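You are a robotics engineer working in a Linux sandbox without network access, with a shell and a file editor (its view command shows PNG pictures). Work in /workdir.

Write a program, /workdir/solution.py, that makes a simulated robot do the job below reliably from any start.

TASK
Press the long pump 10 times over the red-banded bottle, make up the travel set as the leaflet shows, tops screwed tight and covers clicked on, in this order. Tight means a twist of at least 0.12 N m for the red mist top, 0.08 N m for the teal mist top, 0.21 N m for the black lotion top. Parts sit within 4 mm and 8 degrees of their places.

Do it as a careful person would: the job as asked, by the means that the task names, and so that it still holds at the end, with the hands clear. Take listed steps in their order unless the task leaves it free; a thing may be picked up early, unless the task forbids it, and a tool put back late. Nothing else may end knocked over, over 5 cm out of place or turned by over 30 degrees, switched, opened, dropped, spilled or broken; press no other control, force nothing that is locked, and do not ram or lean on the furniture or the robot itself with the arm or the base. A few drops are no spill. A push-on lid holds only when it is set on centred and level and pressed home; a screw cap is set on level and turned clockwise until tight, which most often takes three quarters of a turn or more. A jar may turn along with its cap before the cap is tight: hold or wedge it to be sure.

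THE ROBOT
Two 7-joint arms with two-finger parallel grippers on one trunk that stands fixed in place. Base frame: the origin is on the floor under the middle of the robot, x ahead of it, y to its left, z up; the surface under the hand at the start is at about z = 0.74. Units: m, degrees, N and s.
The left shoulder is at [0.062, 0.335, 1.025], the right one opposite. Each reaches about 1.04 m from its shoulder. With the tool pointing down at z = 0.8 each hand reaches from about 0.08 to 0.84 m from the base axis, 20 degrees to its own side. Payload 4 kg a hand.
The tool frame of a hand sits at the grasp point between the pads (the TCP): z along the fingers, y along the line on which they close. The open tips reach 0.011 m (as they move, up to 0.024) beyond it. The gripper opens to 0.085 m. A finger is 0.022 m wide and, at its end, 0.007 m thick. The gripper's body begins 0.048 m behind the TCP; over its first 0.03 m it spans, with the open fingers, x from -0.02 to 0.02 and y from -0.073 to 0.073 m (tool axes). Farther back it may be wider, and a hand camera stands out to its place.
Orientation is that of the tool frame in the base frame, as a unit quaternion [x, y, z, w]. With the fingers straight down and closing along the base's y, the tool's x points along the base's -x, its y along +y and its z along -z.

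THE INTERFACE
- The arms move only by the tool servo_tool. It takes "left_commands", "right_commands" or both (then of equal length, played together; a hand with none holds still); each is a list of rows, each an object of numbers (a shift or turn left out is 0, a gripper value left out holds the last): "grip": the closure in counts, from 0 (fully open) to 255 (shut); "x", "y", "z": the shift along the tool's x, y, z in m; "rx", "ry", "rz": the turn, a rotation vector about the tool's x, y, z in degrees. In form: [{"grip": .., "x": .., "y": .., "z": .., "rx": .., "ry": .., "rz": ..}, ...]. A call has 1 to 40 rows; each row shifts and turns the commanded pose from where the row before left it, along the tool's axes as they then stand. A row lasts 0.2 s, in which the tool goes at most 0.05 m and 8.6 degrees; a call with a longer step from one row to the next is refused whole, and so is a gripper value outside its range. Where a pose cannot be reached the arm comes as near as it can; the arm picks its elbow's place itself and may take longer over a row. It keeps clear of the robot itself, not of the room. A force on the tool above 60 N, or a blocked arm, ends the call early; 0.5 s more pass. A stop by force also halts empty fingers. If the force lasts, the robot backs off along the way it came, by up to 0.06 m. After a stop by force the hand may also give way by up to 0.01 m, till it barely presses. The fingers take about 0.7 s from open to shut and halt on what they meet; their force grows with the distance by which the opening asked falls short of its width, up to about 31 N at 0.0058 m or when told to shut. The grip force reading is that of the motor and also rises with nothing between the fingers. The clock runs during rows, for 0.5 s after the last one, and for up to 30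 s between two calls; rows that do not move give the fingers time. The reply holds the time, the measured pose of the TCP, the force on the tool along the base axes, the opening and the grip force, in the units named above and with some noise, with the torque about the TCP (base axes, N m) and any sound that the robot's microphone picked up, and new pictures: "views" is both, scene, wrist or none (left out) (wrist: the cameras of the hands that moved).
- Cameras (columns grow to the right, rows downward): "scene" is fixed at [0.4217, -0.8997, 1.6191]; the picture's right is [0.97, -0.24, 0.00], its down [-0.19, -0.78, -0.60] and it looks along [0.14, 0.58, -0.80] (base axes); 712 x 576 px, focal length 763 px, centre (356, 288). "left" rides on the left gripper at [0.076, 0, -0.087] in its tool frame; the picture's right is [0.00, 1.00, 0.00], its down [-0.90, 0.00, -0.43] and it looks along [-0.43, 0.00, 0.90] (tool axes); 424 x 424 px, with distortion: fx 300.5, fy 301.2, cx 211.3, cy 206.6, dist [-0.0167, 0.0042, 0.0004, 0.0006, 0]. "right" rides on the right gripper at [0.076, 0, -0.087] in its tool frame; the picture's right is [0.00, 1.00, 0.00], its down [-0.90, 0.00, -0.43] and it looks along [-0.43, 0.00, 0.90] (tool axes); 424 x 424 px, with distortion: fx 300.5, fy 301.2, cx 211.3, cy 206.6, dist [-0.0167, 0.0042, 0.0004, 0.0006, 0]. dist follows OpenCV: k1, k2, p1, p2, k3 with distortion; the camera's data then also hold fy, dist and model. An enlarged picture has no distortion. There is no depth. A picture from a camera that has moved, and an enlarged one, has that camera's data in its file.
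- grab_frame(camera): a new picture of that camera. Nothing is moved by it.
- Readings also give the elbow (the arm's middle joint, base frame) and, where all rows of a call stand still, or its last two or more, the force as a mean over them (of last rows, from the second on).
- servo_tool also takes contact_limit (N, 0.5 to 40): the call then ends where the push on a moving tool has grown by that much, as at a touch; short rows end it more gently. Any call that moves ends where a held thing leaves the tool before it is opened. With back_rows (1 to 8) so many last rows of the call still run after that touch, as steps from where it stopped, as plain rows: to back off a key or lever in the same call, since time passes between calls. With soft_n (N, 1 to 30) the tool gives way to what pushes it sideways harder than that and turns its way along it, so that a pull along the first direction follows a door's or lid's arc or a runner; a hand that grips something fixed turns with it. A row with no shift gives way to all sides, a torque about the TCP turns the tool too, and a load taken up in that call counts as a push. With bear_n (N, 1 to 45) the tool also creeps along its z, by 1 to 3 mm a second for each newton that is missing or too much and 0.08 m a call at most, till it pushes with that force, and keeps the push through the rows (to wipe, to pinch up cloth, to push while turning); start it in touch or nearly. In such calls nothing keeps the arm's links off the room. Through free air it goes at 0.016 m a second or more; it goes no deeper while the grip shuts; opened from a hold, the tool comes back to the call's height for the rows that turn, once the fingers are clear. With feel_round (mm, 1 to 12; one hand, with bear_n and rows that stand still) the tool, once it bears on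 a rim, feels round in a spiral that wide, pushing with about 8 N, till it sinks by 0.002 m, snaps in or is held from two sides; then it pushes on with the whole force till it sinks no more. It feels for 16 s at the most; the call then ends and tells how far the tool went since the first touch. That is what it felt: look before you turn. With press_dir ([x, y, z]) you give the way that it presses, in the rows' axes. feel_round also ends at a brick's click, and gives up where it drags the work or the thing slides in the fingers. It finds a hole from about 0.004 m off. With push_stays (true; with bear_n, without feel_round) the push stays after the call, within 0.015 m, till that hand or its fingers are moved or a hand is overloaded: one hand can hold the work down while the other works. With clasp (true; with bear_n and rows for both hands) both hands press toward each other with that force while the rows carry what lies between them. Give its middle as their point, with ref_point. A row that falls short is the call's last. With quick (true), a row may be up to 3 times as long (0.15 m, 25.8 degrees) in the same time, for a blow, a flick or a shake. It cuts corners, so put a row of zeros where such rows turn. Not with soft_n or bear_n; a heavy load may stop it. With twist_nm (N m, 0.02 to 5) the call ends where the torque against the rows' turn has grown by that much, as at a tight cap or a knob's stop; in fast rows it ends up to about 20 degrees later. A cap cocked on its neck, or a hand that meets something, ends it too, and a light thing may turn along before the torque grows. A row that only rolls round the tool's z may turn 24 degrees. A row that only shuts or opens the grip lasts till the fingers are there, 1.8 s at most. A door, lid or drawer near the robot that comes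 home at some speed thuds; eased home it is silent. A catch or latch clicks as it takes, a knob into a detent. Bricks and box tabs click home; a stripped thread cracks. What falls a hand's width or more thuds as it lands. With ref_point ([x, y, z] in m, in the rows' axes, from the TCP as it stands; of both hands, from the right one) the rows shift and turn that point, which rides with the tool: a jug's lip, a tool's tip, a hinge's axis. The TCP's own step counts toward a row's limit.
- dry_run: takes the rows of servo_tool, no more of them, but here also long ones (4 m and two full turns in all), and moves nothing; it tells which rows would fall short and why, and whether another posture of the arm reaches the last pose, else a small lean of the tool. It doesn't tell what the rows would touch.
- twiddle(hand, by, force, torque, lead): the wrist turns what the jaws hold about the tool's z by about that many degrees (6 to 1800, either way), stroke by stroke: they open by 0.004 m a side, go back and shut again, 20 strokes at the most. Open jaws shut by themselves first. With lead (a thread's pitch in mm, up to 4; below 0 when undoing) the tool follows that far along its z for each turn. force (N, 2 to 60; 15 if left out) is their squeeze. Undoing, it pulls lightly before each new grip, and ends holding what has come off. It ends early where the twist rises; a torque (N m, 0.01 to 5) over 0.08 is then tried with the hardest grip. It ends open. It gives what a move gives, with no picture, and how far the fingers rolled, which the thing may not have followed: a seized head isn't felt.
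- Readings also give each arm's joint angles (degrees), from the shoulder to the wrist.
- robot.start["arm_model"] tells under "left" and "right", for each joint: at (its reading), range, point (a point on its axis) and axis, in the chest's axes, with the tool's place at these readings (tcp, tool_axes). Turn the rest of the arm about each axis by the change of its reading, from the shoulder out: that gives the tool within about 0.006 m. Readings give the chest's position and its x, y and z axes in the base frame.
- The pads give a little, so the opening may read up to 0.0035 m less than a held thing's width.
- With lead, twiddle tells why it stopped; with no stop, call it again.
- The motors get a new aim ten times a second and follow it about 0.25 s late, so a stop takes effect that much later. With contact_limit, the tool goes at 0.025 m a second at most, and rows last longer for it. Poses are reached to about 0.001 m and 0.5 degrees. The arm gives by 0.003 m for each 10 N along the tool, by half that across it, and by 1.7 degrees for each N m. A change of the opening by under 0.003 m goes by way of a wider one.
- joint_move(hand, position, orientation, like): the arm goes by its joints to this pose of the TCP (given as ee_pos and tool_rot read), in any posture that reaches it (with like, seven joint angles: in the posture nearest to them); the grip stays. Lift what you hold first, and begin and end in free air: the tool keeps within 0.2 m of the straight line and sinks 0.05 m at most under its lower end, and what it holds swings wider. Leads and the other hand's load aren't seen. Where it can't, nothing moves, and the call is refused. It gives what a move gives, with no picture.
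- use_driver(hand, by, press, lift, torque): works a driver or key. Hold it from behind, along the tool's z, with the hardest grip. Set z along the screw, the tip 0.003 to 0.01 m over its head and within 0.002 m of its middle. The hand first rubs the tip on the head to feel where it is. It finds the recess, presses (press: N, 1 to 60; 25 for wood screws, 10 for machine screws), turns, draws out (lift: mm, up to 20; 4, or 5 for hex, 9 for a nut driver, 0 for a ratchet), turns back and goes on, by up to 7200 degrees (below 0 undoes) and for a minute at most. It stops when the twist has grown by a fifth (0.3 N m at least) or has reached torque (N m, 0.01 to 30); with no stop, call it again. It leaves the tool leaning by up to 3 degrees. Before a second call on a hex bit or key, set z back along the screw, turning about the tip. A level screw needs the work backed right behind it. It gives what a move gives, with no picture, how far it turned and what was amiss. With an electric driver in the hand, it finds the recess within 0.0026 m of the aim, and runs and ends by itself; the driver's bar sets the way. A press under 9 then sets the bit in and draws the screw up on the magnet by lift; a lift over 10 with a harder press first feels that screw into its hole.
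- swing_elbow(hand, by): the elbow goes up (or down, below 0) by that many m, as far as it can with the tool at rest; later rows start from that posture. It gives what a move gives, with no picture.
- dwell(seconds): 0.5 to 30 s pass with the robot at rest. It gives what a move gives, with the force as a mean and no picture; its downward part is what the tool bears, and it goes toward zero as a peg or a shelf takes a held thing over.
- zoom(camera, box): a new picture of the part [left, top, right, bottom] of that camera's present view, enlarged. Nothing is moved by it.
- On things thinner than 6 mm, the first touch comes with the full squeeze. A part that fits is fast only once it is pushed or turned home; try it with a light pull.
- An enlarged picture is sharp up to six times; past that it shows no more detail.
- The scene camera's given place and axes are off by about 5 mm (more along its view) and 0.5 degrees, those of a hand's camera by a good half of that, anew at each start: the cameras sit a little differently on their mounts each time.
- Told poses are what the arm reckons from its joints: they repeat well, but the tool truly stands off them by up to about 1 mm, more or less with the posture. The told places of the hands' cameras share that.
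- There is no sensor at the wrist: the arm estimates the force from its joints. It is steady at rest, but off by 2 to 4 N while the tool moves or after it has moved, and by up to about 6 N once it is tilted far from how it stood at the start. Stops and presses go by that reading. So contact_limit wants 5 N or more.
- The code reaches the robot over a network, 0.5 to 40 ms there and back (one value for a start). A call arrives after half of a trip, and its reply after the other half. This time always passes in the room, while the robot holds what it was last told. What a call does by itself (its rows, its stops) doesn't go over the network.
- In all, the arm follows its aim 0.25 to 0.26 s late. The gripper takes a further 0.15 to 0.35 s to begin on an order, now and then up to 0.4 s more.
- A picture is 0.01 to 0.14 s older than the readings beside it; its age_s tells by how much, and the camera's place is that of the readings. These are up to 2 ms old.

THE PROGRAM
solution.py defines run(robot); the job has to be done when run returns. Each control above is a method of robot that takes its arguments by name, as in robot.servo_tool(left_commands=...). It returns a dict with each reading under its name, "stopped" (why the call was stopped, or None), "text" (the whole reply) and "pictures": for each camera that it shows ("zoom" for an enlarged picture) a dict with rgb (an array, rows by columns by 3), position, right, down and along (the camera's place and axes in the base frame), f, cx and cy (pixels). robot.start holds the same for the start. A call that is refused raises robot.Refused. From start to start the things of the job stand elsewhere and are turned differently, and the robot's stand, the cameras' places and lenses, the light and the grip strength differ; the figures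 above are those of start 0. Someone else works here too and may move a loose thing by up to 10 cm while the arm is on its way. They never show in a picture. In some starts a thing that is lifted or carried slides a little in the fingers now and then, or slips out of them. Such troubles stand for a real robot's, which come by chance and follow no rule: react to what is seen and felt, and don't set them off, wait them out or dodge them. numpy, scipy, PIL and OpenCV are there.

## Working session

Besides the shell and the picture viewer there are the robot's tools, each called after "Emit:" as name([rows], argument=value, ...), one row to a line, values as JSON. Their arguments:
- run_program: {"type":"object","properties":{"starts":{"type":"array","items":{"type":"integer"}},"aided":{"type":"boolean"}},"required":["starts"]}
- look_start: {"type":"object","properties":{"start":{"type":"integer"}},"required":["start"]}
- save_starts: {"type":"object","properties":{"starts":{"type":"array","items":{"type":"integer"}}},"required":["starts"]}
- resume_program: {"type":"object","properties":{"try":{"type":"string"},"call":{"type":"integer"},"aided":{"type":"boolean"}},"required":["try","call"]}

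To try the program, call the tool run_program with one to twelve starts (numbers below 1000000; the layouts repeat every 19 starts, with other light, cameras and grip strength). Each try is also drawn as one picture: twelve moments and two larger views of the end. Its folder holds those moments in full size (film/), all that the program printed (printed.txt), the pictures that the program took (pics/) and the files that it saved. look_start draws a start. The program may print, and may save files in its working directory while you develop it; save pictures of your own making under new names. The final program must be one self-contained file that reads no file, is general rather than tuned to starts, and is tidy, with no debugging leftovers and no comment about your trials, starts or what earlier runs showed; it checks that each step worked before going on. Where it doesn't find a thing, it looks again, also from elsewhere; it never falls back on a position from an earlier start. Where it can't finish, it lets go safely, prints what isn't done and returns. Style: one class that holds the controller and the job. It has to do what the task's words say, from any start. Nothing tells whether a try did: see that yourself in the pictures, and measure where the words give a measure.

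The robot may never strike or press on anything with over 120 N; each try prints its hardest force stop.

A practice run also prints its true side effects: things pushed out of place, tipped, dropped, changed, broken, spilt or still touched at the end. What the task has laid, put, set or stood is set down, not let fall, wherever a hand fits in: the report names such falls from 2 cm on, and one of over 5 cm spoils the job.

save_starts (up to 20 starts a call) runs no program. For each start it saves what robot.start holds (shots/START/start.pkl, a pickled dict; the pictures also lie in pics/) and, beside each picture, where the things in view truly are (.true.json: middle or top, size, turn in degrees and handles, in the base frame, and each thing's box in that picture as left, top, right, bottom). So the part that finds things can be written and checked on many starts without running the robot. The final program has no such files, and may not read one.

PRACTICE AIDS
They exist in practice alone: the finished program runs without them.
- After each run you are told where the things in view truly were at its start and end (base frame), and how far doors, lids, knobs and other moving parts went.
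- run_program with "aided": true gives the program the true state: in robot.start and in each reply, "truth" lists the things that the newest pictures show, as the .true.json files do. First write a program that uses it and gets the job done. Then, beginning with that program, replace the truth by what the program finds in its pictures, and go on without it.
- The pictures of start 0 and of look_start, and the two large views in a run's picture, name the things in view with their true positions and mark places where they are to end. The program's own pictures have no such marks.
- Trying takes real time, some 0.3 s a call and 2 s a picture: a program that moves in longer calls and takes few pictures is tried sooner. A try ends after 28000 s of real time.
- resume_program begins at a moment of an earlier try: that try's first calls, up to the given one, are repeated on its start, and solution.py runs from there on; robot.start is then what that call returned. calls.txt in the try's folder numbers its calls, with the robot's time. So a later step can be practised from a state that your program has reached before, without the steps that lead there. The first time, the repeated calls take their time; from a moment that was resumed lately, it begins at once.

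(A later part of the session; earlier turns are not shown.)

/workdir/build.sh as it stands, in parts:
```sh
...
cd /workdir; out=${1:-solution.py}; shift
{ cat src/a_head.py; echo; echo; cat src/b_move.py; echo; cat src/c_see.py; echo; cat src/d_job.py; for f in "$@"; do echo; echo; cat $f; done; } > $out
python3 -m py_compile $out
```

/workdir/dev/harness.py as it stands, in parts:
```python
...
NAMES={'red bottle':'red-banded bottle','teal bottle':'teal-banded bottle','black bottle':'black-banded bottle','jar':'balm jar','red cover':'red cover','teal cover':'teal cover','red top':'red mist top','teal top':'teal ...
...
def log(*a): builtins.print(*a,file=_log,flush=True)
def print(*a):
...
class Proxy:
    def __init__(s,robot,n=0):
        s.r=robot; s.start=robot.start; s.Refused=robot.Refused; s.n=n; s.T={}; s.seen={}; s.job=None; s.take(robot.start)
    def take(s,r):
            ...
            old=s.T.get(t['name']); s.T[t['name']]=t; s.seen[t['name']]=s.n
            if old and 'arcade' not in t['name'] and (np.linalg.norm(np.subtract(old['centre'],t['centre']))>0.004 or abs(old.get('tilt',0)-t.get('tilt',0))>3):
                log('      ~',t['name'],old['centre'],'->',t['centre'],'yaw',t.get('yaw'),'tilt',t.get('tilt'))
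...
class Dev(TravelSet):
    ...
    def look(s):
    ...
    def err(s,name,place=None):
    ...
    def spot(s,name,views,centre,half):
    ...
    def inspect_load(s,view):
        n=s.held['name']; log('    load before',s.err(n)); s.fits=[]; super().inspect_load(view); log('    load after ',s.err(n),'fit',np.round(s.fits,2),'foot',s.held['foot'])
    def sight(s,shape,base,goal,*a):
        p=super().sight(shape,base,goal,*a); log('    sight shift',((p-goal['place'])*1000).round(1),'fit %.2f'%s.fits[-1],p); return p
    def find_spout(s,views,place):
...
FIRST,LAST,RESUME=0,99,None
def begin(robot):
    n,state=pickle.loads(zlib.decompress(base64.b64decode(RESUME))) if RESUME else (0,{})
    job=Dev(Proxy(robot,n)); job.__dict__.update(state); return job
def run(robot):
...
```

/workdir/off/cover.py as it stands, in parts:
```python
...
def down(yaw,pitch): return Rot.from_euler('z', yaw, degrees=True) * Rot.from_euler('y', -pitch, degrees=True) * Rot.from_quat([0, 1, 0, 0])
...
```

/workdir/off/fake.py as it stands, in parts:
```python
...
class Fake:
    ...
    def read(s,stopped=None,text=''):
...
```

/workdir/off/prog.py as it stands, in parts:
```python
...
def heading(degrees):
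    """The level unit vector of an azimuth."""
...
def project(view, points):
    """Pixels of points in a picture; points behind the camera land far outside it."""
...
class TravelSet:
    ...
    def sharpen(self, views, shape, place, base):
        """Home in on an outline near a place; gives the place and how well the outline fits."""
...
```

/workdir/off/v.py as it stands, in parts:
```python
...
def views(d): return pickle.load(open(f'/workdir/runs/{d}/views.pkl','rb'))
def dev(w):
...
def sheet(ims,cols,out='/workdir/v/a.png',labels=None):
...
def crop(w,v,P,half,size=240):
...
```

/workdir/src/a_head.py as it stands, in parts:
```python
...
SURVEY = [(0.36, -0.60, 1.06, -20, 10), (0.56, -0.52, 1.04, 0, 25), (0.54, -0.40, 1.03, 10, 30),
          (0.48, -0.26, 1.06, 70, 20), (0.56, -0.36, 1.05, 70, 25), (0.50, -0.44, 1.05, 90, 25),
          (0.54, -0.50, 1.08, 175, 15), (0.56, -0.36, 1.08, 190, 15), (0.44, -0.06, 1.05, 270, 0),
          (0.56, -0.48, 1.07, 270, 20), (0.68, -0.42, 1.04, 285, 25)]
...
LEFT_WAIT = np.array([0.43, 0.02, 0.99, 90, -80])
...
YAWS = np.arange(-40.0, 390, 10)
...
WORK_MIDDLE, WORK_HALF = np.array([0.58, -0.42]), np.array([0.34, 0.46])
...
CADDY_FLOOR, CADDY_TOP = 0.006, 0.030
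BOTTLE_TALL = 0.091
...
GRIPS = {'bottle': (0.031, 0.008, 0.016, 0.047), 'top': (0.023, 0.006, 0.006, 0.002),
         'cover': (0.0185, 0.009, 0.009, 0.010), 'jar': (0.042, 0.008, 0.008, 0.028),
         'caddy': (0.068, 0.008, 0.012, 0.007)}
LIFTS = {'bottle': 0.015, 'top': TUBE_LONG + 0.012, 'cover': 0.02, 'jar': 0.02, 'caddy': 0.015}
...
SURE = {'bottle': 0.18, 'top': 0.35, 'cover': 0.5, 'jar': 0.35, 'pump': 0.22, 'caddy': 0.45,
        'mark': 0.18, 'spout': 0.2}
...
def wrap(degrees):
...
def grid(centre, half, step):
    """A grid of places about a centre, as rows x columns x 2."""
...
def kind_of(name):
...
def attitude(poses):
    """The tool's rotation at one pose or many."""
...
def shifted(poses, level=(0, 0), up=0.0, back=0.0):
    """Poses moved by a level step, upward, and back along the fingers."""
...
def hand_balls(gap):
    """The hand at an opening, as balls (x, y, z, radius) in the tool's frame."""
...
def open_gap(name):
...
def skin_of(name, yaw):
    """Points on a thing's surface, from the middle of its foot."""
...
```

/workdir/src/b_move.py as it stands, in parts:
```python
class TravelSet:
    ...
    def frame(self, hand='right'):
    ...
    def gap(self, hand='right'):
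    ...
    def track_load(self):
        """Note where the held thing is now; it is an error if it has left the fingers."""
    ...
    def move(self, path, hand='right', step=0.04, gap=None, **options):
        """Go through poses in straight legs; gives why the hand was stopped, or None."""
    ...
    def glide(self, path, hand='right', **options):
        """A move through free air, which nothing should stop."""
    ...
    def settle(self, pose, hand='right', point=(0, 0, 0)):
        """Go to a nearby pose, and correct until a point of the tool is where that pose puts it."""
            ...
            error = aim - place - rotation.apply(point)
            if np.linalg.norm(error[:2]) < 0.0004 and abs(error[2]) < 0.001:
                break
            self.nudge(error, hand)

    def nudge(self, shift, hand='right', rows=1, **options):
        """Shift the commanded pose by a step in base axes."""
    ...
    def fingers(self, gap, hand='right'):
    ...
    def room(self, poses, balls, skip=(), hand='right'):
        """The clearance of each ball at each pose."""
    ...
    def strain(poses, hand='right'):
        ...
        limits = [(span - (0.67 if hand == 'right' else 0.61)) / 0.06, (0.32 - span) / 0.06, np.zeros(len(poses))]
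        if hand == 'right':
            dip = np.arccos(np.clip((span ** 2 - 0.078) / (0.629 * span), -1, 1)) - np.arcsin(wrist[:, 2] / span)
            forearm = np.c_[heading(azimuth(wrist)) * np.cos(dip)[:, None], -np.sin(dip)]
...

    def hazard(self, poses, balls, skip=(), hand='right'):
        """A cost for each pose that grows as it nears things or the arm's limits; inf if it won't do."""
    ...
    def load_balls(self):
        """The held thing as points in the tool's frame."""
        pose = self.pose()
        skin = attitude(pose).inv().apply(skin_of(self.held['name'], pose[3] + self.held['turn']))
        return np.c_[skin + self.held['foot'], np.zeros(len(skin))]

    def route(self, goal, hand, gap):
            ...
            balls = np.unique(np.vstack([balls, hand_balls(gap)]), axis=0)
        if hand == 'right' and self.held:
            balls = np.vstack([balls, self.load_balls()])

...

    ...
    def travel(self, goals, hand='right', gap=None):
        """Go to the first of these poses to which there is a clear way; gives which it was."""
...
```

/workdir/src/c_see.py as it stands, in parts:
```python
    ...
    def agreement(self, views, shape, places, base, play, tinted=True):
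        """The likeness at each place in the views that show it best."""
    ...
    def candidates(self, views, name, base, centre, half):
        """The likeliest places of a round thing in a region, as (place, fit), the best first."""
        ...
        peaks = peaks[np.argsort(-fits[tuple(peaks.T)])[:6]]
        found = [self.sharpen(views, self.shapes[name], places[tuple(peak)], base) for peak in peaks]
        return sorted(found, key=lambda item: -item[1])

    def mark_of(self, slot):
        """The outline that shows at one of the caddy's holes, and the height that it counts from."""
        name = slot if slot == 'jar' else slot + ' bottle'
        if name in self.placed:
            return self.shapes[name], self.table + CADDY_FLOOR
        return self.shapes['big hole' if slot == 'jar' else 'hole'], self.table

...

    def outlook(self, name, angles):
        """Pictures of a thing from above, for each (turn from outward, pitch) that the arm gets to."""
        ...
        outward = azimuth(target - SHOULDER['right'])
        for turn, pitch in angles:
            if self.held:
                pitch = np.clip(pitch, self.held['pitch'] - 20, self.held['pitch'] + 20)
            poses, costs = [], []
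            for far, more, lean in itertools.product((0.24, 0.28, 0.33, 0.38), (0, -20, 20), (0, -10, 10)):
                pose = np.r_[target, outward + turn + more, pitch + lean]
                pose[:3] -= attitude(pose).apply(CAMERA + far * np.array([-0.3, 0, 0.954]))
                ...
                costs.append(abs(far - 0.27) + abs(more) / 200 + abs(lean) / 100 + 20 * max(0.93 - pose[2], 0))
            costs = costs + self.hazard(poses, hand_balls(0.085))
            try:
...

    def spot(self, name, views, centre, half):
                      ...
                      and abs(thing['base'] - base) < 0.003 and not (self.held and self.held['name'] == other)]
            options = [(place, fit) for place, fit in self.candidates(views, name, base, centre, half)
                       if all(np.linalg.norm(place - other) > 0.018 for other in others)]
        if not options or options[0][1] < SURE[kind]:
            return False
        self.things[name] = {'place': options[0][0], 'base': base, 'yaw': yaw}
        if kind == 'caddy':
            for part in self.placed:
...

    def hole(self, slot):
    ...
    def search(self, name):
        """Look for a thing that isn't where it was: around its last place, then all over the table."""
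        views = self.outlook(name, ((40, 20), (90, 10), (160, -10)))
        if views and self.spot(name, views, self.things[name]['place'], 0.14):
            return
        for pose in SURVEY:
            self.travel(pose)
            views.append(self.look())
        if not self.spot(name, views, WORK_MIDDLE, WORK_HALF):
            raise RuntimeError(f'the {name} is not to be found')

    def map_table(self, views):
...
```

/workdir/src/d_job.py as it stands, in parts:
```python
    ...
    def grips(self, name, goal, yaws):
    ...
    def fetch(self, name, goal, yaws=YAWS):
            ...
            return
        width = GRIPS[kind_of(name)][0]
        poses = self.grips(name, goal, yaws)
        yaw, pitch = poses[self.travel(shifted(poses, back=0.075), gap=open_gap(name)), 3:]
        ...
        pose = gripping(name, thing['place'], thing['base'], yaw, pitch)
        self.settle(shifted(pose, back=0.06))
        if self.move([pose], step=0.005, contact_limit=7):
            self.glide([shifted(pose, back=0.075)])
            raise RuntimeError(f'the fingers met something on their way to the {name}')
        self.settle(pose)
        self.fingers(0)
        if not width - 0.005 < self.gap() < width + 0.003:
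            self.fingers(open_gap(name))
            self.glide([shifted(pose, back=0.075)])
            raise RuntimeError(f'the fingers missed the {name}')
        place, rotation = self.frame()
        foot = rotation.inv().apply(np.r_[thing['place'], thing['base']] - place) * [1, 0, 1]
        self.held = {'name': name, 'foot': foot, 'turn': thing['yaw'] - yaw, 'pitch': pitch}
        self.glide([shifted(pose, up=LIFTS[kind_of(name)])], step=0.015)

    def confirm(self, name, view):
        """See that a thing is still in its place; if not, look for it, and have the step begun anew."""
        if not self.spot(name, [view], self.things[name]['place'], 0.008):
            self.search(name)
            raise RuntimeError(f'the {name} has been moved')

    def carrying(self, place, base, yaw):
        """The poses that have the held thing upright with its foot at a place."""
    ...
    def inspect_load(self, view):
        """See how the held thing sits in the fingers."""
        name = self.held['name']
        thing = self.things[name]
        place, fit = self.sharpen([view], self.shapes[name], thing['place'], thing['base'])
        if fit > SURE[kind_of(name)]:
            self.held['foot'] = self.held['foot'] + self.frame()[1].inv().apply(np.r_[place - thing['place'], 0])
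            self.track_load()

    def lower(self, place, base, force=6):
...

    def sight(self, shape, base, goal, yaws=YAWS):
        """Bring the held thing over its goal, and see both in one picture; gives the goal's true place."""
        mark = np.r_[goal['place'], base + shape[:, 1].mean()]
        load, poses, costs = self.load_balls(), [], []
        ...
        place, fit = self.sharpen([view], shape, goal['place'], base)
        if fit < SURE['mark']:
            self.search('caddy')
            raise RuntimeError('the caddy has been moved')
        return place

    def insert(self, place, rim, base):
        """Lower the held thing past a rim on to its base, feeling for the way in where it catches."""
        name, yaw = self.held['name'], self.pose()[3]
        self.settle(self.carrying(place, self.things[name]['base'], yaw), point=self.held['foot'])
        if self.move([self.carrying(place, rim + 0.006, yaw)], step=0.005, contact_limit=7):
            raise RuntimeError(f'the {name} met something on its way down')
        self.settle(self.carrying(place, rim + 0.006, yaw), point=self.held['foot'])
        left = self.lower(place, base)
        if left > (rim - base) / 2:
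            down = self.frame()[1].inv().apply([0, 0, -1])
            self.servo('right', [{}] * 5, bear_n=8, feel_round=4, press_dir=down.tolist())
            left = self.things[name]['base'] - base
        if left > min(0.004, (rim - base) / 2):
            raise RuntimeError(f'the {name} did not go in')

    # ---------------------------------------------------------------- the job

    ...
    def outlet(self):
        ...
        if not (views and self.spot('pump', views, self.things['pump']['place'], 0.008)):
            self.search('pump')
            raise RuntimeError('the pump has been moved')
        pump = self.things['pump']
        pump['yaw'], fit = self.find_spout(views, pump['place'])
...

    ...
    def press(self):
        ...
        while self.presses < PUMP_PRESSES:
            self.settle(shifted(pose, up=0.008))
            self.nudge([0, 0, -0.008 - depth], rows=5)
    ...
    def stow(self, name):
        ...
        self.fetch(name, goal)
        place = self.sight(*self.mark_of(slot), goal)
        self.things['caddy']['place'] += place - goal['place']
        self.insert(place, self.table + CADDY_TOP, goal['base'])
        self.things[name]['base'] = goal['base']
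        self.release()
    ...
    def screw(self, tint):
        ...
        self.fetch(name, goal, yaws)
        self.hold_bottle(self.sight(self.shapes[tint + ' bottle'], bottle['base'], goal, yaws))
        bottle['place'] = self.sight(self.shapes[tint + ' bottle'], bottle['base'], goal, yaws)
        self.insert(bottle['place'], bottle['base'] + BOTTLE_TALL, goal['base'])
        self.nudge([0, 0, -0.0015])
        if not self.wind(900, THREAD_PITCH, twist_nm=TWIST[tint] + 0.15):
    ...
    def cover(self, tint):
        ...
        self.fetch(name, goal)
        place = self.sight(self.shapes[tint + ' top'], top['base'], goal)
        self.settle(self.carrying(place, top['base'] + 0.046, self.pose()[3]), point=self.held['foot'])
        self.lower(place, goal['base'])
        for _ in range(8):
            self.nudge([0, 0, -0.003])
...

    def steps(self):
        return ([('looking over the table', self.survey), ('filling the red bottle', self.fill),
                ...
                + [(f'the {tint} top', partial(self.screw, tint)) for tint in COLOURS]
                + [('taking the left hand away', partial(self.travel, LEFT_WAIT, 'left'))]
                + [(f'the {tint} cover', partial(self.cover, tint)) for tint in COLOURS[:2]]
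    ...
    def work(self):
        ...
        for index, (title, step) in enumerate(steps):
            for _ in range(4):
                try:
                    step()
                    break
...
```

View /workdir/v/a.png

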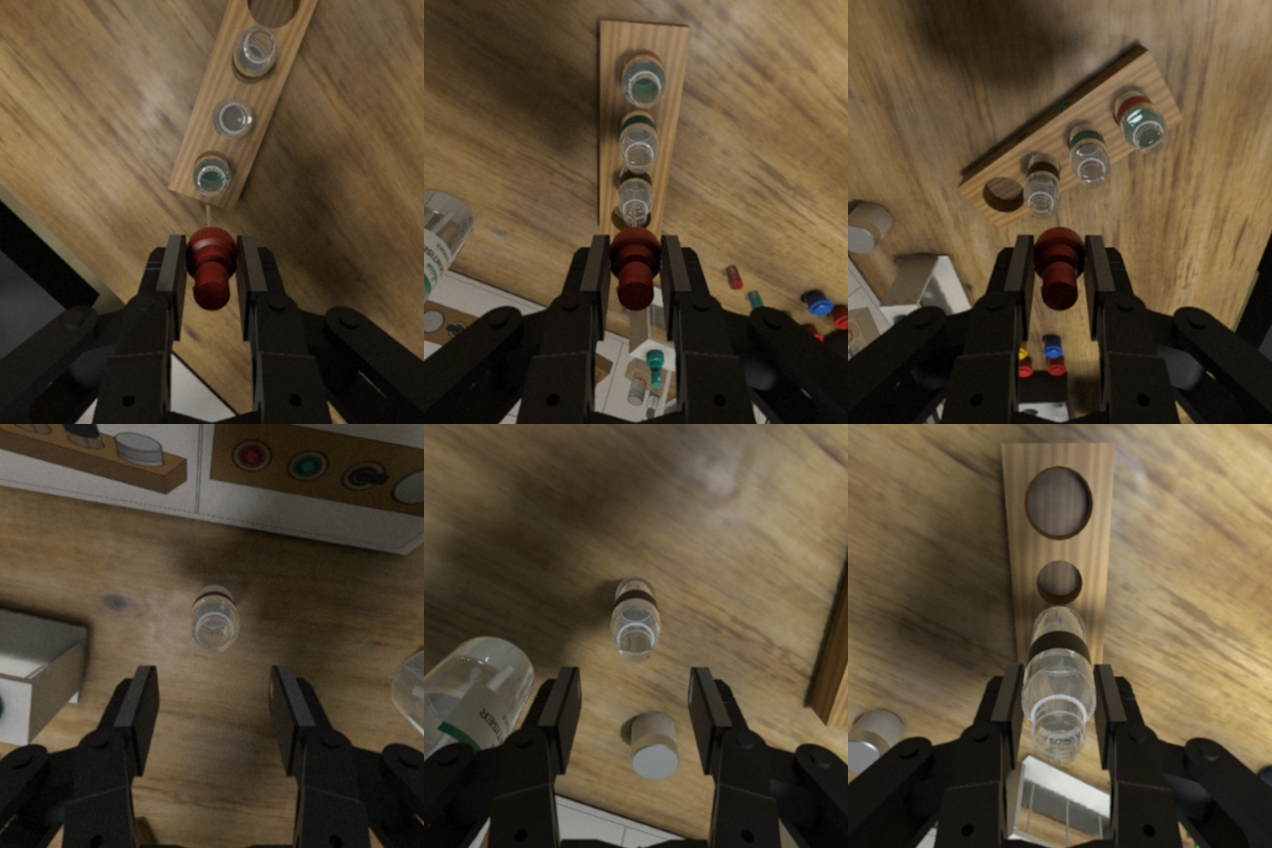

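```bash
cd /workdir && cat > off/t2.py <<'E'
from v import *
W=views('015_start16'); a=[w for w in W if w['title']=='the red top']
W2=views('015_start11'); b=[w for w in W2 if w['title']=='the black bottle']
W3=views('015_start7'); c=[w for w in W3 if w['title']=='the black bottle']
ims=[]
for w,names in ((a[1],['red bottle','teal bottle','black bottle']),(a[2],['red bottle','black bottle']),(a[3],['red bottle']),(b[0],['black bottle']),(c[0],['black bottle'])):
    t,v=dev(w)
    for n in names:
        T=w['truth'].get(NAMES[n]); P=np.array(T['centre'][:2]); base=T['foot_top_z'][0]
        im,M=crop(w,v,np.r_[P,base+0.07],40,310); im=np.ascontiguousarray(im)
        for r,h,col in ((0.0105,0.079,(255,255,0)),(0.0105,0.091,(0,255,255)),(0.0156,0.054,(255,0,255))):
            pts=np.c_[P+r*heading(np.arange(0,360,20)),np.full(18,base+h)]
            for u in project(v,pts): cv2.circle(im,tuple(int(round(x)) for x in M@np.r_[u,1]),1,col,-1)
        ims.append(im)
        ray=np.r_[P,base+0.05]-v['place']
        out=[]
        for s in (n,'neck'):
            p,f=t.sharpen([v],t.shapes[s],P+[0.001,-0.001],base); out.append((s,((p-P)*1000).round(1),round(f,2)))
        print(w['n'],n,'angle %.0f'%np.degrees(np.arctan2(np.hypot(*ray[:2]),-ray[2])),out)
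sheet(ims,4)
E
PYTHONPATH=$PYTHONPATH:off python3 off/t2.py
```

```text
213 red bottle angle 9 [('red bottle', array([-0.2, -0. ]), 0.05), ('neck', array([-0.4, -0.2]), 0.79)]
213 teal bottle angle 4 [('teal bottle', array([0.5, 0.3]), 0.04), ('neck', array([0.5, 0.3]), 0.63)]
213 black bottle angle 13 [('black bottle', array([0.1, 0.2]), 0.22), ('neck', array([0.4, 0.1]), 0.59)]
216 red bottle angle 12 [('red bottle', array([0.5, 1.3]), 0.13), ('neck', array([0.7, 1.3]), 0.68)]
216 black bottle angle 32 [('black bottle', array([0.8, 1.2]), 0.39), ('neck', array([1. , 1.3]), 0.56)]
219 red bottle angle 24 [('red bottle', array([-0.4,  1.2]), 0.46), ('neck', array([-0.4,  1.3]), 0.66)]
175 black bottle angle 14 [('black bottle', array([ 0.7, -0.8]), 0.01), ('neck', array([ 0.6, -0.8]), 0.23)]
177 black bottle angle 23 [('black bottle', array([-0.4,  0.1]), 0.44), ('neck', array([-0.2,  0.1]), 0.59)]
```

View /workdir/v/a.png

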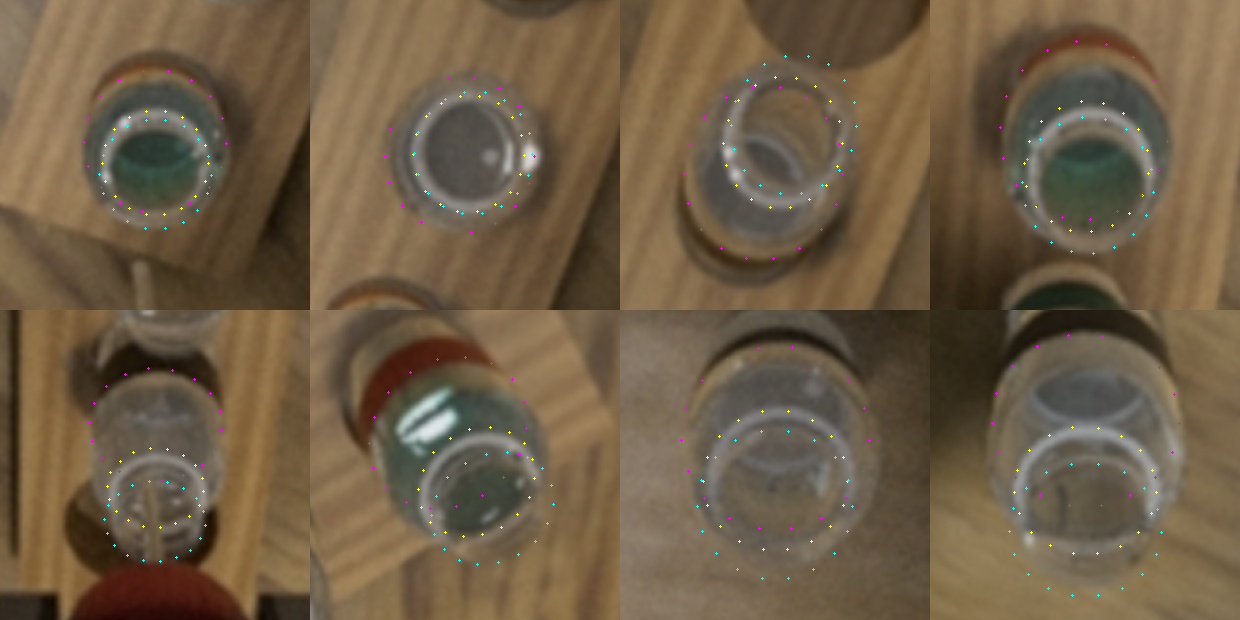

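```bash
cd /workdir && python3 - <<'E'
import re
def sub(f,a,b,cnt=1):
    s=open(f).read(); assert s.count(a)>=1,(f,a); open(f,'w').write(s.replace(a,b,cnt))
B,C,D,A='src/b_move.py','src/c_see.py','src/d_job.py','src/a_head.py'
sub(B,"""            if np.linalg.norm(error[:2]) < 0.0004 and abs(error[2]) < 0.001:
                break
            self.nudge(error, hand)""","""            if np.linalg.norm(error[:2]) < 0.0006 and abs(error[2]) < 0.0015:
                break
            self.nudge(0.5 * error, hand)""")
sub(B,"""        pose = self.pose()
        skin = attitude(pose).inv().apply(skin_of(self.held['name'], pose[3] + self.held['turn']))
        return np.c_[skin + self.held['foot'], np.zeros(len(skin))]
""","""        if not self.held:
            return np.zeros((0, 4))
        skin = attitude([0, 0, 0, 0, self.held['pitch']]).inv().apply(skin_of(self.held['name'], self.held['turn']))
        return np.c_[skin + self.held['foot'], np.zeros(len(skin))]

    def come_clear(self):
        \"\"\"Raise the right hand straight out of whatever it or its load is on or in.\"\"\"
        poses = np.array([shifted(self.pose(), up=up) for up in np.arange(0, 0.13, 0.005)])
        clear = self.room(poses, np.vstack([hand_balls(self.gap()), self.load_balls()])).min(1) > 0.003
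        if clear.argmax():
            self.glide([poses[clear.argmax()]], step=0.01)
""")
sub(B,"        if hand == 'right' and self.held:\n","        if hand == 'right':\n")
sub(C,"""        name = slot if slot == 'jar' else slot + ' bottle'
        if name in self.placed:
            return self.shapes[name], self.table + CADDY_FLOOR
""","""        for name in reversed(self.placed):
            if name.split()[0] == slot:
                return self.shapes['neck' if kind_of(name) == 'bottle' else name], self.things[name]['base']
""")
sub(C,"""            options = [(place, fit) for place, fit in self.candidates(views, name, base, centre, half)
                       if all(np.linalg.norm(place - other) > 0.018 for other in others)]
        if not options or options[0][1] < SURE[kind]:
            return False
        self.things[name] = {'place': options[0][0], 'base': base, 'yaw': yaw}
""","""            shapes = [name, 'neck'] if kind == 'bottle' and np.max(half) < 0.01 else [name]
            options = [(place, fit) for shape in shapes for place, fit in self.candidates(views, shape, base, centre, half)
                       if all(np.linalg.norm(place - other) > 0.018 for other in others)]
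        place, fit = max(options, key=lambda option: option[1], default=(None, 0))
        if fit < SURE[kind]:
            return False
        self.things[name] = {'place': place, 'base': base, 'yaw': yaw}
""")
sub(C,"""        found = [self.sharpen(views, self.shapes[name], places[tuple(peak)], base) for peak in peaks]
        return sorted(found, key=lambda item: -item[1])
""","""        return [self.sharpen(views, self.shapes[name], places[tuple(peak)], base) for peak in peaks]
""")
sub(C,"""        for turn, pitch in angles:
            if self.held:
                pitch = np.clip(pitch, self.held['pitch'] - 20, self.held['pitch'] + 20)
            poses""","""        for turn, pitch in angles:
            poses""")
sub(C,"outward + turn + more, pitch + lean]","outward + turn + more, self.steady(pitch + lean)]")
sub(C,"            costs = costs + self.hazard(poses, hand_balls(0.085))","            costs = costs + self.hazard(poses, np.vstack([hand_balls(0.085), self.load_balls()]))")
sub(C,"""    def outlook(self""","""    def steady(self, pitch):
        \"\"\"The nearest pitch that doesn't tip the held thing far.\"\"\"
        return np.clip(pitch, self.held['pitch'] - 20, self.held['pitch'] + 20) if self.held else pitch

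    def outlook(self""")
sub(C,"""        views = self.outlook(name, ((40, 20), (90, 10), (160, -10)))
        if views and self.spot(name, views, self.things[name]['place'], 0.14):
            return
        for pose in SURVEY:
            self.travel(pose)
            views.append(self.look())
        if not self.spot(name, views, WORK_MIDDLE, WORK_HALF):
            raise RuntimeError(f'the {name} is not to be found')
""","""        last = self.things[name]
        views = self.outlook(name, ((40, 20), (90, 10), (160, -10)))
        if not (views and self.spot(name, views, last['place'], 0.14)):
            for pose in SURVEY:
                self.travel([(*pose[:2], pose[2] + up, pose[3], self.steady(pose[4])) for up in (0, 0.05)])
                views.append(self.look())
            if not self.spot(name, views, WORK_MIDDLE, WORK_HALF):
                raise RuntimeError(f'the {name} is not to be found')
        found = self.things[name]
        if np.linalg.norm(found['place'] - last['place']) > 0.004 or abs(wrap(found['yaw'] - last['yaw'])) > 3:
            raise RuntimeError(f'the {name} has been moved')
""")
sub(C,'''"""Look for a thing that isn't where it was: around its last place, then all over the table."""''','''"""Look for a thing around its last place, then all over the table; it is an error if it has moved."""''')
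sub(D,"""        self.settle(shifted(pose, back=0.06))
        if self.move([pose], step=0.005, contact_limit=7):
            self.glide([shifted(pose, back=0.075)])
            raise RuntimeError(f'the fingers met something on their way to the {name}')
        self.settle(pose)
        self.fingers(0)
        if not width - 0.005 < self.gap() < width + 0.003:
            self.fingers(open_gap(name))
            self.glide([shifted(pose, back=0.075)])
            raise RuntimeError(f'the fingers missed the {name}')
        place, rotation = self.frame()
        foot = rotation.inv().apply(np.r_[thing['place'], thing['base']] - place) * [1, 0, 1]
        self.held = {'name': name, 'foot': foot, 'turn': thing['yaw'] - yaw, 'pitch': pitch}
        self.glide([shifted(pose, up=LIFTS[kind_of(name)])], step=0.015)
""","""        self.travel(shifted(pose, back=0.06), gap=open_gap(name))
        self.take(name, pose)
        self.glide([shifted(pose, up=LIFTS[kind_of(name)])], step=0.015)

    def take(self, name, pose):
        \"\"\"Go in to a grip from just behind it, and shut the fingers on the thing.\"\"\"
        thing, width, start = self.things[name], GRIPS[kind_of(name)][0], self.pose()
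        if self.move([pose], step=0.005, contact_limit=7):
            self.glide([start])
            raise RuntimeError(f'the fingers met something on their way to the {name}')
        self.settle(pose)
        self.fingers(0)
        if not width - 0.005 < self.gap() < width + 0.003:
            self.fingers(open_gap(name))
            self.glide([start])
            raise RuntimeError(f'the fingers missed the {name}')
        place, rotation = self.frame()
        foot = rotation.inv().apply(np.r_[thing['place'], thing['base']] - place) * [1, 0, 1]
        self.held = {'name': name, 'foot': foot, 'turn': thing['yaw'] - pose[3], 'pitch': pose[4]}
""")
sub(D,"""        width = GRIPS[kind_of(name)][0]
        poses = self.grips(name, goal, yaws)""","""        poses = self.grips(name, goal, yaws)""")
sub(D,"""        \"\"\"See that a thing is still in its place; if not, look for it, and have the step begun anew.\"\"\"
        if not self.spot(name, [view], self.things[name]['place'], 0.008):
            self.search(name)
            raise RuntimeError(f'the {name} has been moved')
""","""        \"\"\"See that a thing is still in its place; where it doesn't show, look from elsewhere.\"\"\"
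        if not self.spot(name, [view], self.things[name]['place'], 0.008):
            self.search(name)
""")
sub(D,"""        \"\"\"See how the held thing sits in the fingers.\"\"\"
        name = self.held['name']
        thing = self.things[name]
        place, fit = self.sharpen([view], self.shapes[name], thing['place'], thing['base'])
        if fit > SURE[kind_of(name)]:
            self.held['foot'] = self.held['foot'] + self.frame()[1].inv().apply(np.r_[place - thing['place'], 0])
            self.track_load()
""","""        \"\"\"See how the held thing sits in the fingers, and how far it has slid down.\"\"\"
        name = self.held['name']
        thing, shape = self.things[name], self.shapes[name]
        slides = np.r_[0, np.arange(0.002, 0.026, 0.001)]
        fits = [self.agreement([view], shape, grid(thing['place'], 0.001, 0.0005), thing['base'] - slide, 0.001).max()
                - 0.05 * (slide > 0) for slide in slides]
        slide = slides[np.argmax(fits)]
        place, fit = self.sharpen([view], shape, thing['place'], thing['base'] - slide)
        if fit > SURE[kind_of(name)]:
            self.held['foot'] = self.held['foot'] + self.frame()[1].inv().apply(np.r_[place - thing['place'], -slide])
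            self.track_load()
""")
sub(D,"""    def sight(self, shape, base, goal, yaws=YAWS):
        \"\"\"Bring the held thing over its goal, and see both in one picture; gives the goal's true place.\"\"\"
        mark =""","""    def sight(self, slot, goal, yaws=YAWS):
        \"\"\"Bring the held thing over one of the caddy's holes, see both in one picture, and correct the goal.\"\"\"
        shape, base = self.mark_of(slot)
        mark =""")
sub(D,"""        if fit < SURE['mark']:
            self.search('caddy')
            raise RuntimeError('the caddy has been moved')
        return place

    def insert(self, place, rim, base):
        \"\"\"Lower the held thing past a rim on to its base, feeling for the way in where it catches.\"\"\"
        name, yaw = self.held['name'], self.pose()[3]
        self.settle(self.carrying(place, self.things[name]['base'], yaw), point=self.held['foot'])
        if self.move([self.carrying(place, rim + 0.006, yaw)], step=0.005, contact_limit=7):
            raise RuntimeError(f'the {name} met something on its way down')
        self.settle(self.carrying(place, rim + 0.006, yaw), point=self.held['foot'])
        left = self.lower(place, base)
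""","""        if fit < SURE['mark']:
            self.search('caddy')
            self.travel(self.carrying(goal['place'], goal['base'] + goal['lift'], self.goal_yaws(goal, yaws)))
        else:
            goal['place'] = place

    def line_up(self, goal, height):
        \"\"\"Bring the held thing down over its goal until its foot is at a height.\"\"\"
        name, yaw = self.held['name'], self.pose()[3]
        self.glide([self.carrying(goal['place'], max(self.things[name]['base'], goal['base'] + goal['lift']), yaw)], step=0.02)
        pose = self.carrying(goal['place'], height, yaw)
        if self.move([pose], step=0.005, contact_limit=7):
            raise RuntimeError(f'the {name} met something on its way down')
        self.settle(pose, point=self.held['foot'])

    def insert(self, goal, rim):
        \"\"\"Lower the held thing past a rim to its goal, feeling for the way in where it catches.\"\"\"
        name, base = self.held['name'], goal['base']
        self.line_up(goal, rim + 0.006)
        left = self.lower(goal['place'], base)
""")
sub(D,"""            self.search('pump')
            raise RuntimeError('the pump has been moved')
""","""            self.search('pump')
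""")
sub(D,"            self.settle(shifted(pose, up=0.008))","            self.glide([shifted(pose, up=0.008)])")
sub(D,"""        place = self.sight(*self.mark_of(slot), goal)
        self.things['caddy']['place'] += place - goal['place']
        self.insert(place, self.table + CADDY_TOP, goal['base'])
""","""        self.sight(slot, goal)
        self.things['caddy']['place'] += goal['place'] - self.hole(slot)
        self.insert(goal, self.table + CADDY_TOP)
""")
sub(D,"""        if self.move([pose], step=0.005, contact_limit=7):
            raise RuntimeError(f'the fingers met something on their way to the {name}')
        self.settle(pose)
        self.fingers(0)
        place, rotation = self.frame()
        foot = rotation.inv().apply(np.r_[top['place'], top['base']] - place) * [1, 0, 1]
        self.held = {'name': name, 'foot': foot, 'turn': top['yaw'] - yaw, 'pitch': 0}
        self.track_load()
""","""        self.take(name, pose)
""")
sub(D,"""        self.hold_bottle(self.sight(self.shapes[tint + ' bottle'], bottle['base'], goal, yaws))
        bottle['place'] = self.sight(self.shapes[tint + ' bottle'], bottle['base'], goal, yaws)
        self.insert(bottle['place'], bottle['base'] + BOTTLE_TALL, goal['base'])
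""","""        self.sight(tint, goal, yaws)
        self.hold_bottle(goal['place'])
        self.sight(tint, goal, yaws)
        bottle['place'] = goal['place']
        self.insert(goal, bottle['base'] + BOTTLE_TALL)
""")
sub(D,"""        place = self.sight(self.shapes[tint + ' top'], top['base'], goal)
        self.settle(self.carrying(place, top['base'] + 0.046, self.pose()[3]), point=self.held['foot'])
        self.lower(place, goal['base'])
""","""        self.sight(tint, goal)
        self.line_up(goal, top['base'] + 0.046)
        self.lower(goal['place'], goal['base'])
""")
sub(D,"""    def steps(self):""","""    def dismiss_left(self):
        \"\"\"Take the left hand well away from the work.\"\"\"
        self.travel([shifted(LEFT_WAIT, (0, far), far / 3) for far in (0.18, 0.1, 0)], 'left')

    def recover(self):
        \"\"\"After a mishap, get both hands free of the work.\"\"\"
        self.come_clear()
        if self.gap('left') < 0.036:
            self.free_bottle()

    def steps(self):""")
sub(D,"partial(self.travel, LEFT_WAIT, 'left')","self.dismiss_left")
sub(D,"""            for _ in range(4):
                try:
                    step()""","""            for attempt in range(4):
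                try:
                    if attempt:
                        self.recover()
                    step()""")
# harness
H='dev/harness.py'
sub(H,"""            if old and 'arcade' not in t['name'] and (""","""            j=s.job; held=j.held['name'] if j and j.held else None
            if held and NAMES[held]==t['name'] and 'right_ee_pos' in r:
                rel=Rotation.from_quat(r['right_tool_rot']).inv().apply(np.subtract(t['centre'],r['right_ee_pos']))
                if s.rel is None or s.rel[0] is not j.held: s.rel=(j.held,rel,t.get('tilt',0))
                elif np.linalg.norm(rel-s.rel[1])>0.003 or abs(t.get('tilt',0)-s.rel[2])>2:
                    log('      ~ IN HAND',t['name'],((rel-s.rel[1])*1000).round(1),t['centre'],'yaw',t.get('yaw'),'tilt',t.get('tilt')); s.rel=(j.held,rel,t.get('tilt',0))
                continue
            if old and t['name'] in NAMES.values() and (""")
sub(H,"s.job=None; s.take","s.job=None; s.rel=None; s.take")
sub(H,"job.__dict__.update(state); return job","job.__dict__.update(state); job.robot.job=job; return job")
sub(H,"""    def sight(s,shape,base,goal,*a):
        p=super().sight(shape,base,goal,*a); log('    sight shift',((p-goal['place'])*1000).round(1),'fit %.2f'%s.fits[-1],p); return p""","""    def sight(s,slot,goal,*a):
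        p=goal['place'].copy(); super().sight(slot,goal,*a); log('    sight shift',((goal['place']-p)*1000).round(1),'fit %.2f'%s.fits[-1],goal['place'])
    def release(s,*a,**k):
        n=s.held['name']; super().release(*a,**k); log('    released',s.err(n))""")
E
cat > rs.sh <<'E'
#!/bin/bash
# rs.sh rundir step last [extra]: build a dev solution that resumes at a saved step; prints the call number
python3 - "$@" <<'P'
import sys,pickle,zlib,base64,subprocess
d,i,last=sys.argv[1],int(sys.argv[2]),int(sys.argv[3])
raw=open(f'runs/{d}/state{i:02d}.pkl','rb').read()
open('dev/resume.py','w').write(f"\nFIRST,LAST,RESUME={i},{last},{base64.b64encode(zlib.compress(raw))!r}\n")
subprocess.run(['./build.sh','solution.py','dev/harness.py','dev/resume.py']+sys.argv[4:])
print('call',pickle.loads(raw)[0])
P
E
chmod +x rs.sh; cat > off/t3.py <<'E'
from v import *
for d in ('015_start7','015_start16','015_start11'):
  for w in views(d):
    if w['held'] and w['held']['name']!='caddy' and abs(w['pose'][4]-w['held']['pitch'])<2:
        t,v=dev(w); n=w['held']['name']; T=w['truth'].get(NAMES[n])
        t.frame=lambda hand='right':w['frame']; t.track_load=lambda:None
        t.inspect_load(v); p,R=w['frame']; f=p+R.apply(t.held['foot'])
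        print(d,w['n'],n,((f-np.r_[T['centre'][:2],T['foot_top_z'][0]+(0.0745 if 'top' in n else 0)])*1000).round(1),((t.held['foot']-w['held']['foot'])*1000).round(1))
E
PYTHONPATH=$PYTHONPATH:off python3 off/t3.py; ./rs.sh 015_start16 7 99; ls -la solution.py
```

```text
015_start7 144 red bottle [ 1.3 -2.8  1.1] [-0.  -0.4  0. ]
015_start7 166 teal bottle [-0.8 -1.  -0.4] [-0.6  0.5 -0. ]
015_start7 190 black bottle [-0.9 -0.3  0.2] [-0.4  0.4  9. ]
015_start7 198 black bottle [-3.8 -2.   6.5] [-1.2  0.2  3. ]
015_start16 141 red bottle [-0.1  0.3  1.8] [-0.1  0.4  0.2]
015_start16 166 teal bottle [0.2 0.4 1.2] [ 0.8 -0.1 -0. ]
015_start16 189 black bottle [-0.1 -0.2  1.8] [-0.3  0.2 -0. ]
015_start16 213 red top [0.8 0.4 0.5] [1.5 0.5 0.3]
015_start16 222 red top [ 1.2 -0.   0.3] [-0.5 -0.8 -0.1]
015_start16 258 red top [ 1.   0.6 -0.1] [-0.2 -0.2 -0. ]
015_start16 267 red top [1.  0.2 0.1] [-0.3 -0.9 -0.1]
015_start16 270 red top [0.6 1.2 0.5] [ 0.3 -0.3  0. ]
015_start16 279 red top [ 1.   0.3 -0.2] [-0.7 -0.5 -0.1]
015_start16 282 red top [0.6 1.  0. ] [-0.3 -0.2 -0.1]
015_start16 291 red top [-0.1  0.4  0.1] [-0.7 -0.4 -0.1]
015_start11 141 red bottle [ 0.7 -2.3  1.3] [-0.6  0.2  0.7]
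015_start11 165 teal bottle [ 0.8 -1.   1.1] [-0.3 -1.1 -0. ]
call 199
-rw-r--r-- 1 agent agent 4662429 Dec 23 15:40 solution.py
```

Emit:
resume_program(try="015_start16", call=199, aided=true)

```text
start 16: the program ran to its end; ended at 720 s after 301 calls; force stops 0; side effects: none; picture: runs/016_start16/film.png
truly, at the start (base frame, m): long pump middle [0.668, -0.506, 0.94], slid to -0.0 (shut 0.0, open 0.02); red-banded bottle middle [0.529, -0.569, 0.785], turned -90.0 degrees; bamboo caddy middle [0.48, -0.321, 0.755], turned -135.0 degrees; teal-banded bottle middle [0.643, -0.303, 0.785], turned -16.0 degrees; black-banded bottle middle [0.719, -0.399, 0.785], turned -169.0 degrees; balm jar middle [0.705, -0.309, 0.762], turned 162.0 degrees; red mist top middle [0.67, -0.165, 0.794], turned 180.0 degrees; red cover middle [0.55, -0.165, 0.754], turned 0.0 degrees; teal mist top middle [0.67, -0.213, 0.794], turned 180.0 degrees; teal cover middle [0.57, -0.1, 0.754], turned 0.0 degrees; black lotion top middle [0.67, -0.117, 0.793], turned 180.0 degrees
truly, at the end (base frame, m): red-banded bottle middle [0.402, -0.418, 0.791], turned 166.0 degrees; bamboo caddy middle [0.467, -0.379, 0.755], turned 30.0 degrees; teal-banded bottle middle [0.444, -0.392, 0.791], turned -114.0 degrees; black-banded bottle middle [0.486, -0.367, 0.791], turned 173.0 degrees; balm jar middle [0.531, -0.342, 0.768], turned 111.0 degrees; red mist top middle [0.402, -0.418, 0.804], turned 36.0 degrees; red cover middle [0.402, -0.418, 0.858], turned 14.0 degrees; teal mist top middle [0.444, -0.392, 0.804], turned 25.0 degrees; teal cover middle [0.444, -0.392, 0.857], turned -9.0 degrees; black lotion top middle [0.486, -0.367, 0.801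], turned 31.0 degrees; black lotion pump middle [0.49, -0.364, 0.86], slid to -0.0 (shut 0.0, open 0.006); teal mist button middle [0.444, -0.392, 0.862], slid to -0.0 (shut 0.0, open 0.005); red mist button middle [0.402, -0.418, 0.862], slid to -0.0 (shut 0.0, open 0.005); round sanitiser bottle middle [0.675, -0.519, 0.819], turned -154.0 degrees; drying stand middle [0.67, -0.165, 0.78], turned -90.0 degrees; arcade stick case middle [0.605, 0.225, 0.787], turned -90.0 degrees
truly, parts that move: long pump slides from 0 (shut) to 20 (open) mm: -0 at the start, -0 to 20 on the way, -0 at the end; teal mist button slides from 0 (shut) to 5 (open) mm: -0 at the start, -0 to -0 on the way, -0 at the end; red mist button slides from 0 (shut) to 5 (open) mm: -0 at the start, -0 to -0 on the way, -0 at the end; black lotion pump slides from 0 (shut) to 6 (open) mm: -0 at the start, -0 to -0 on the way, -0 at the end
the jar: the caddy has been moved
The travel set is made up.
```

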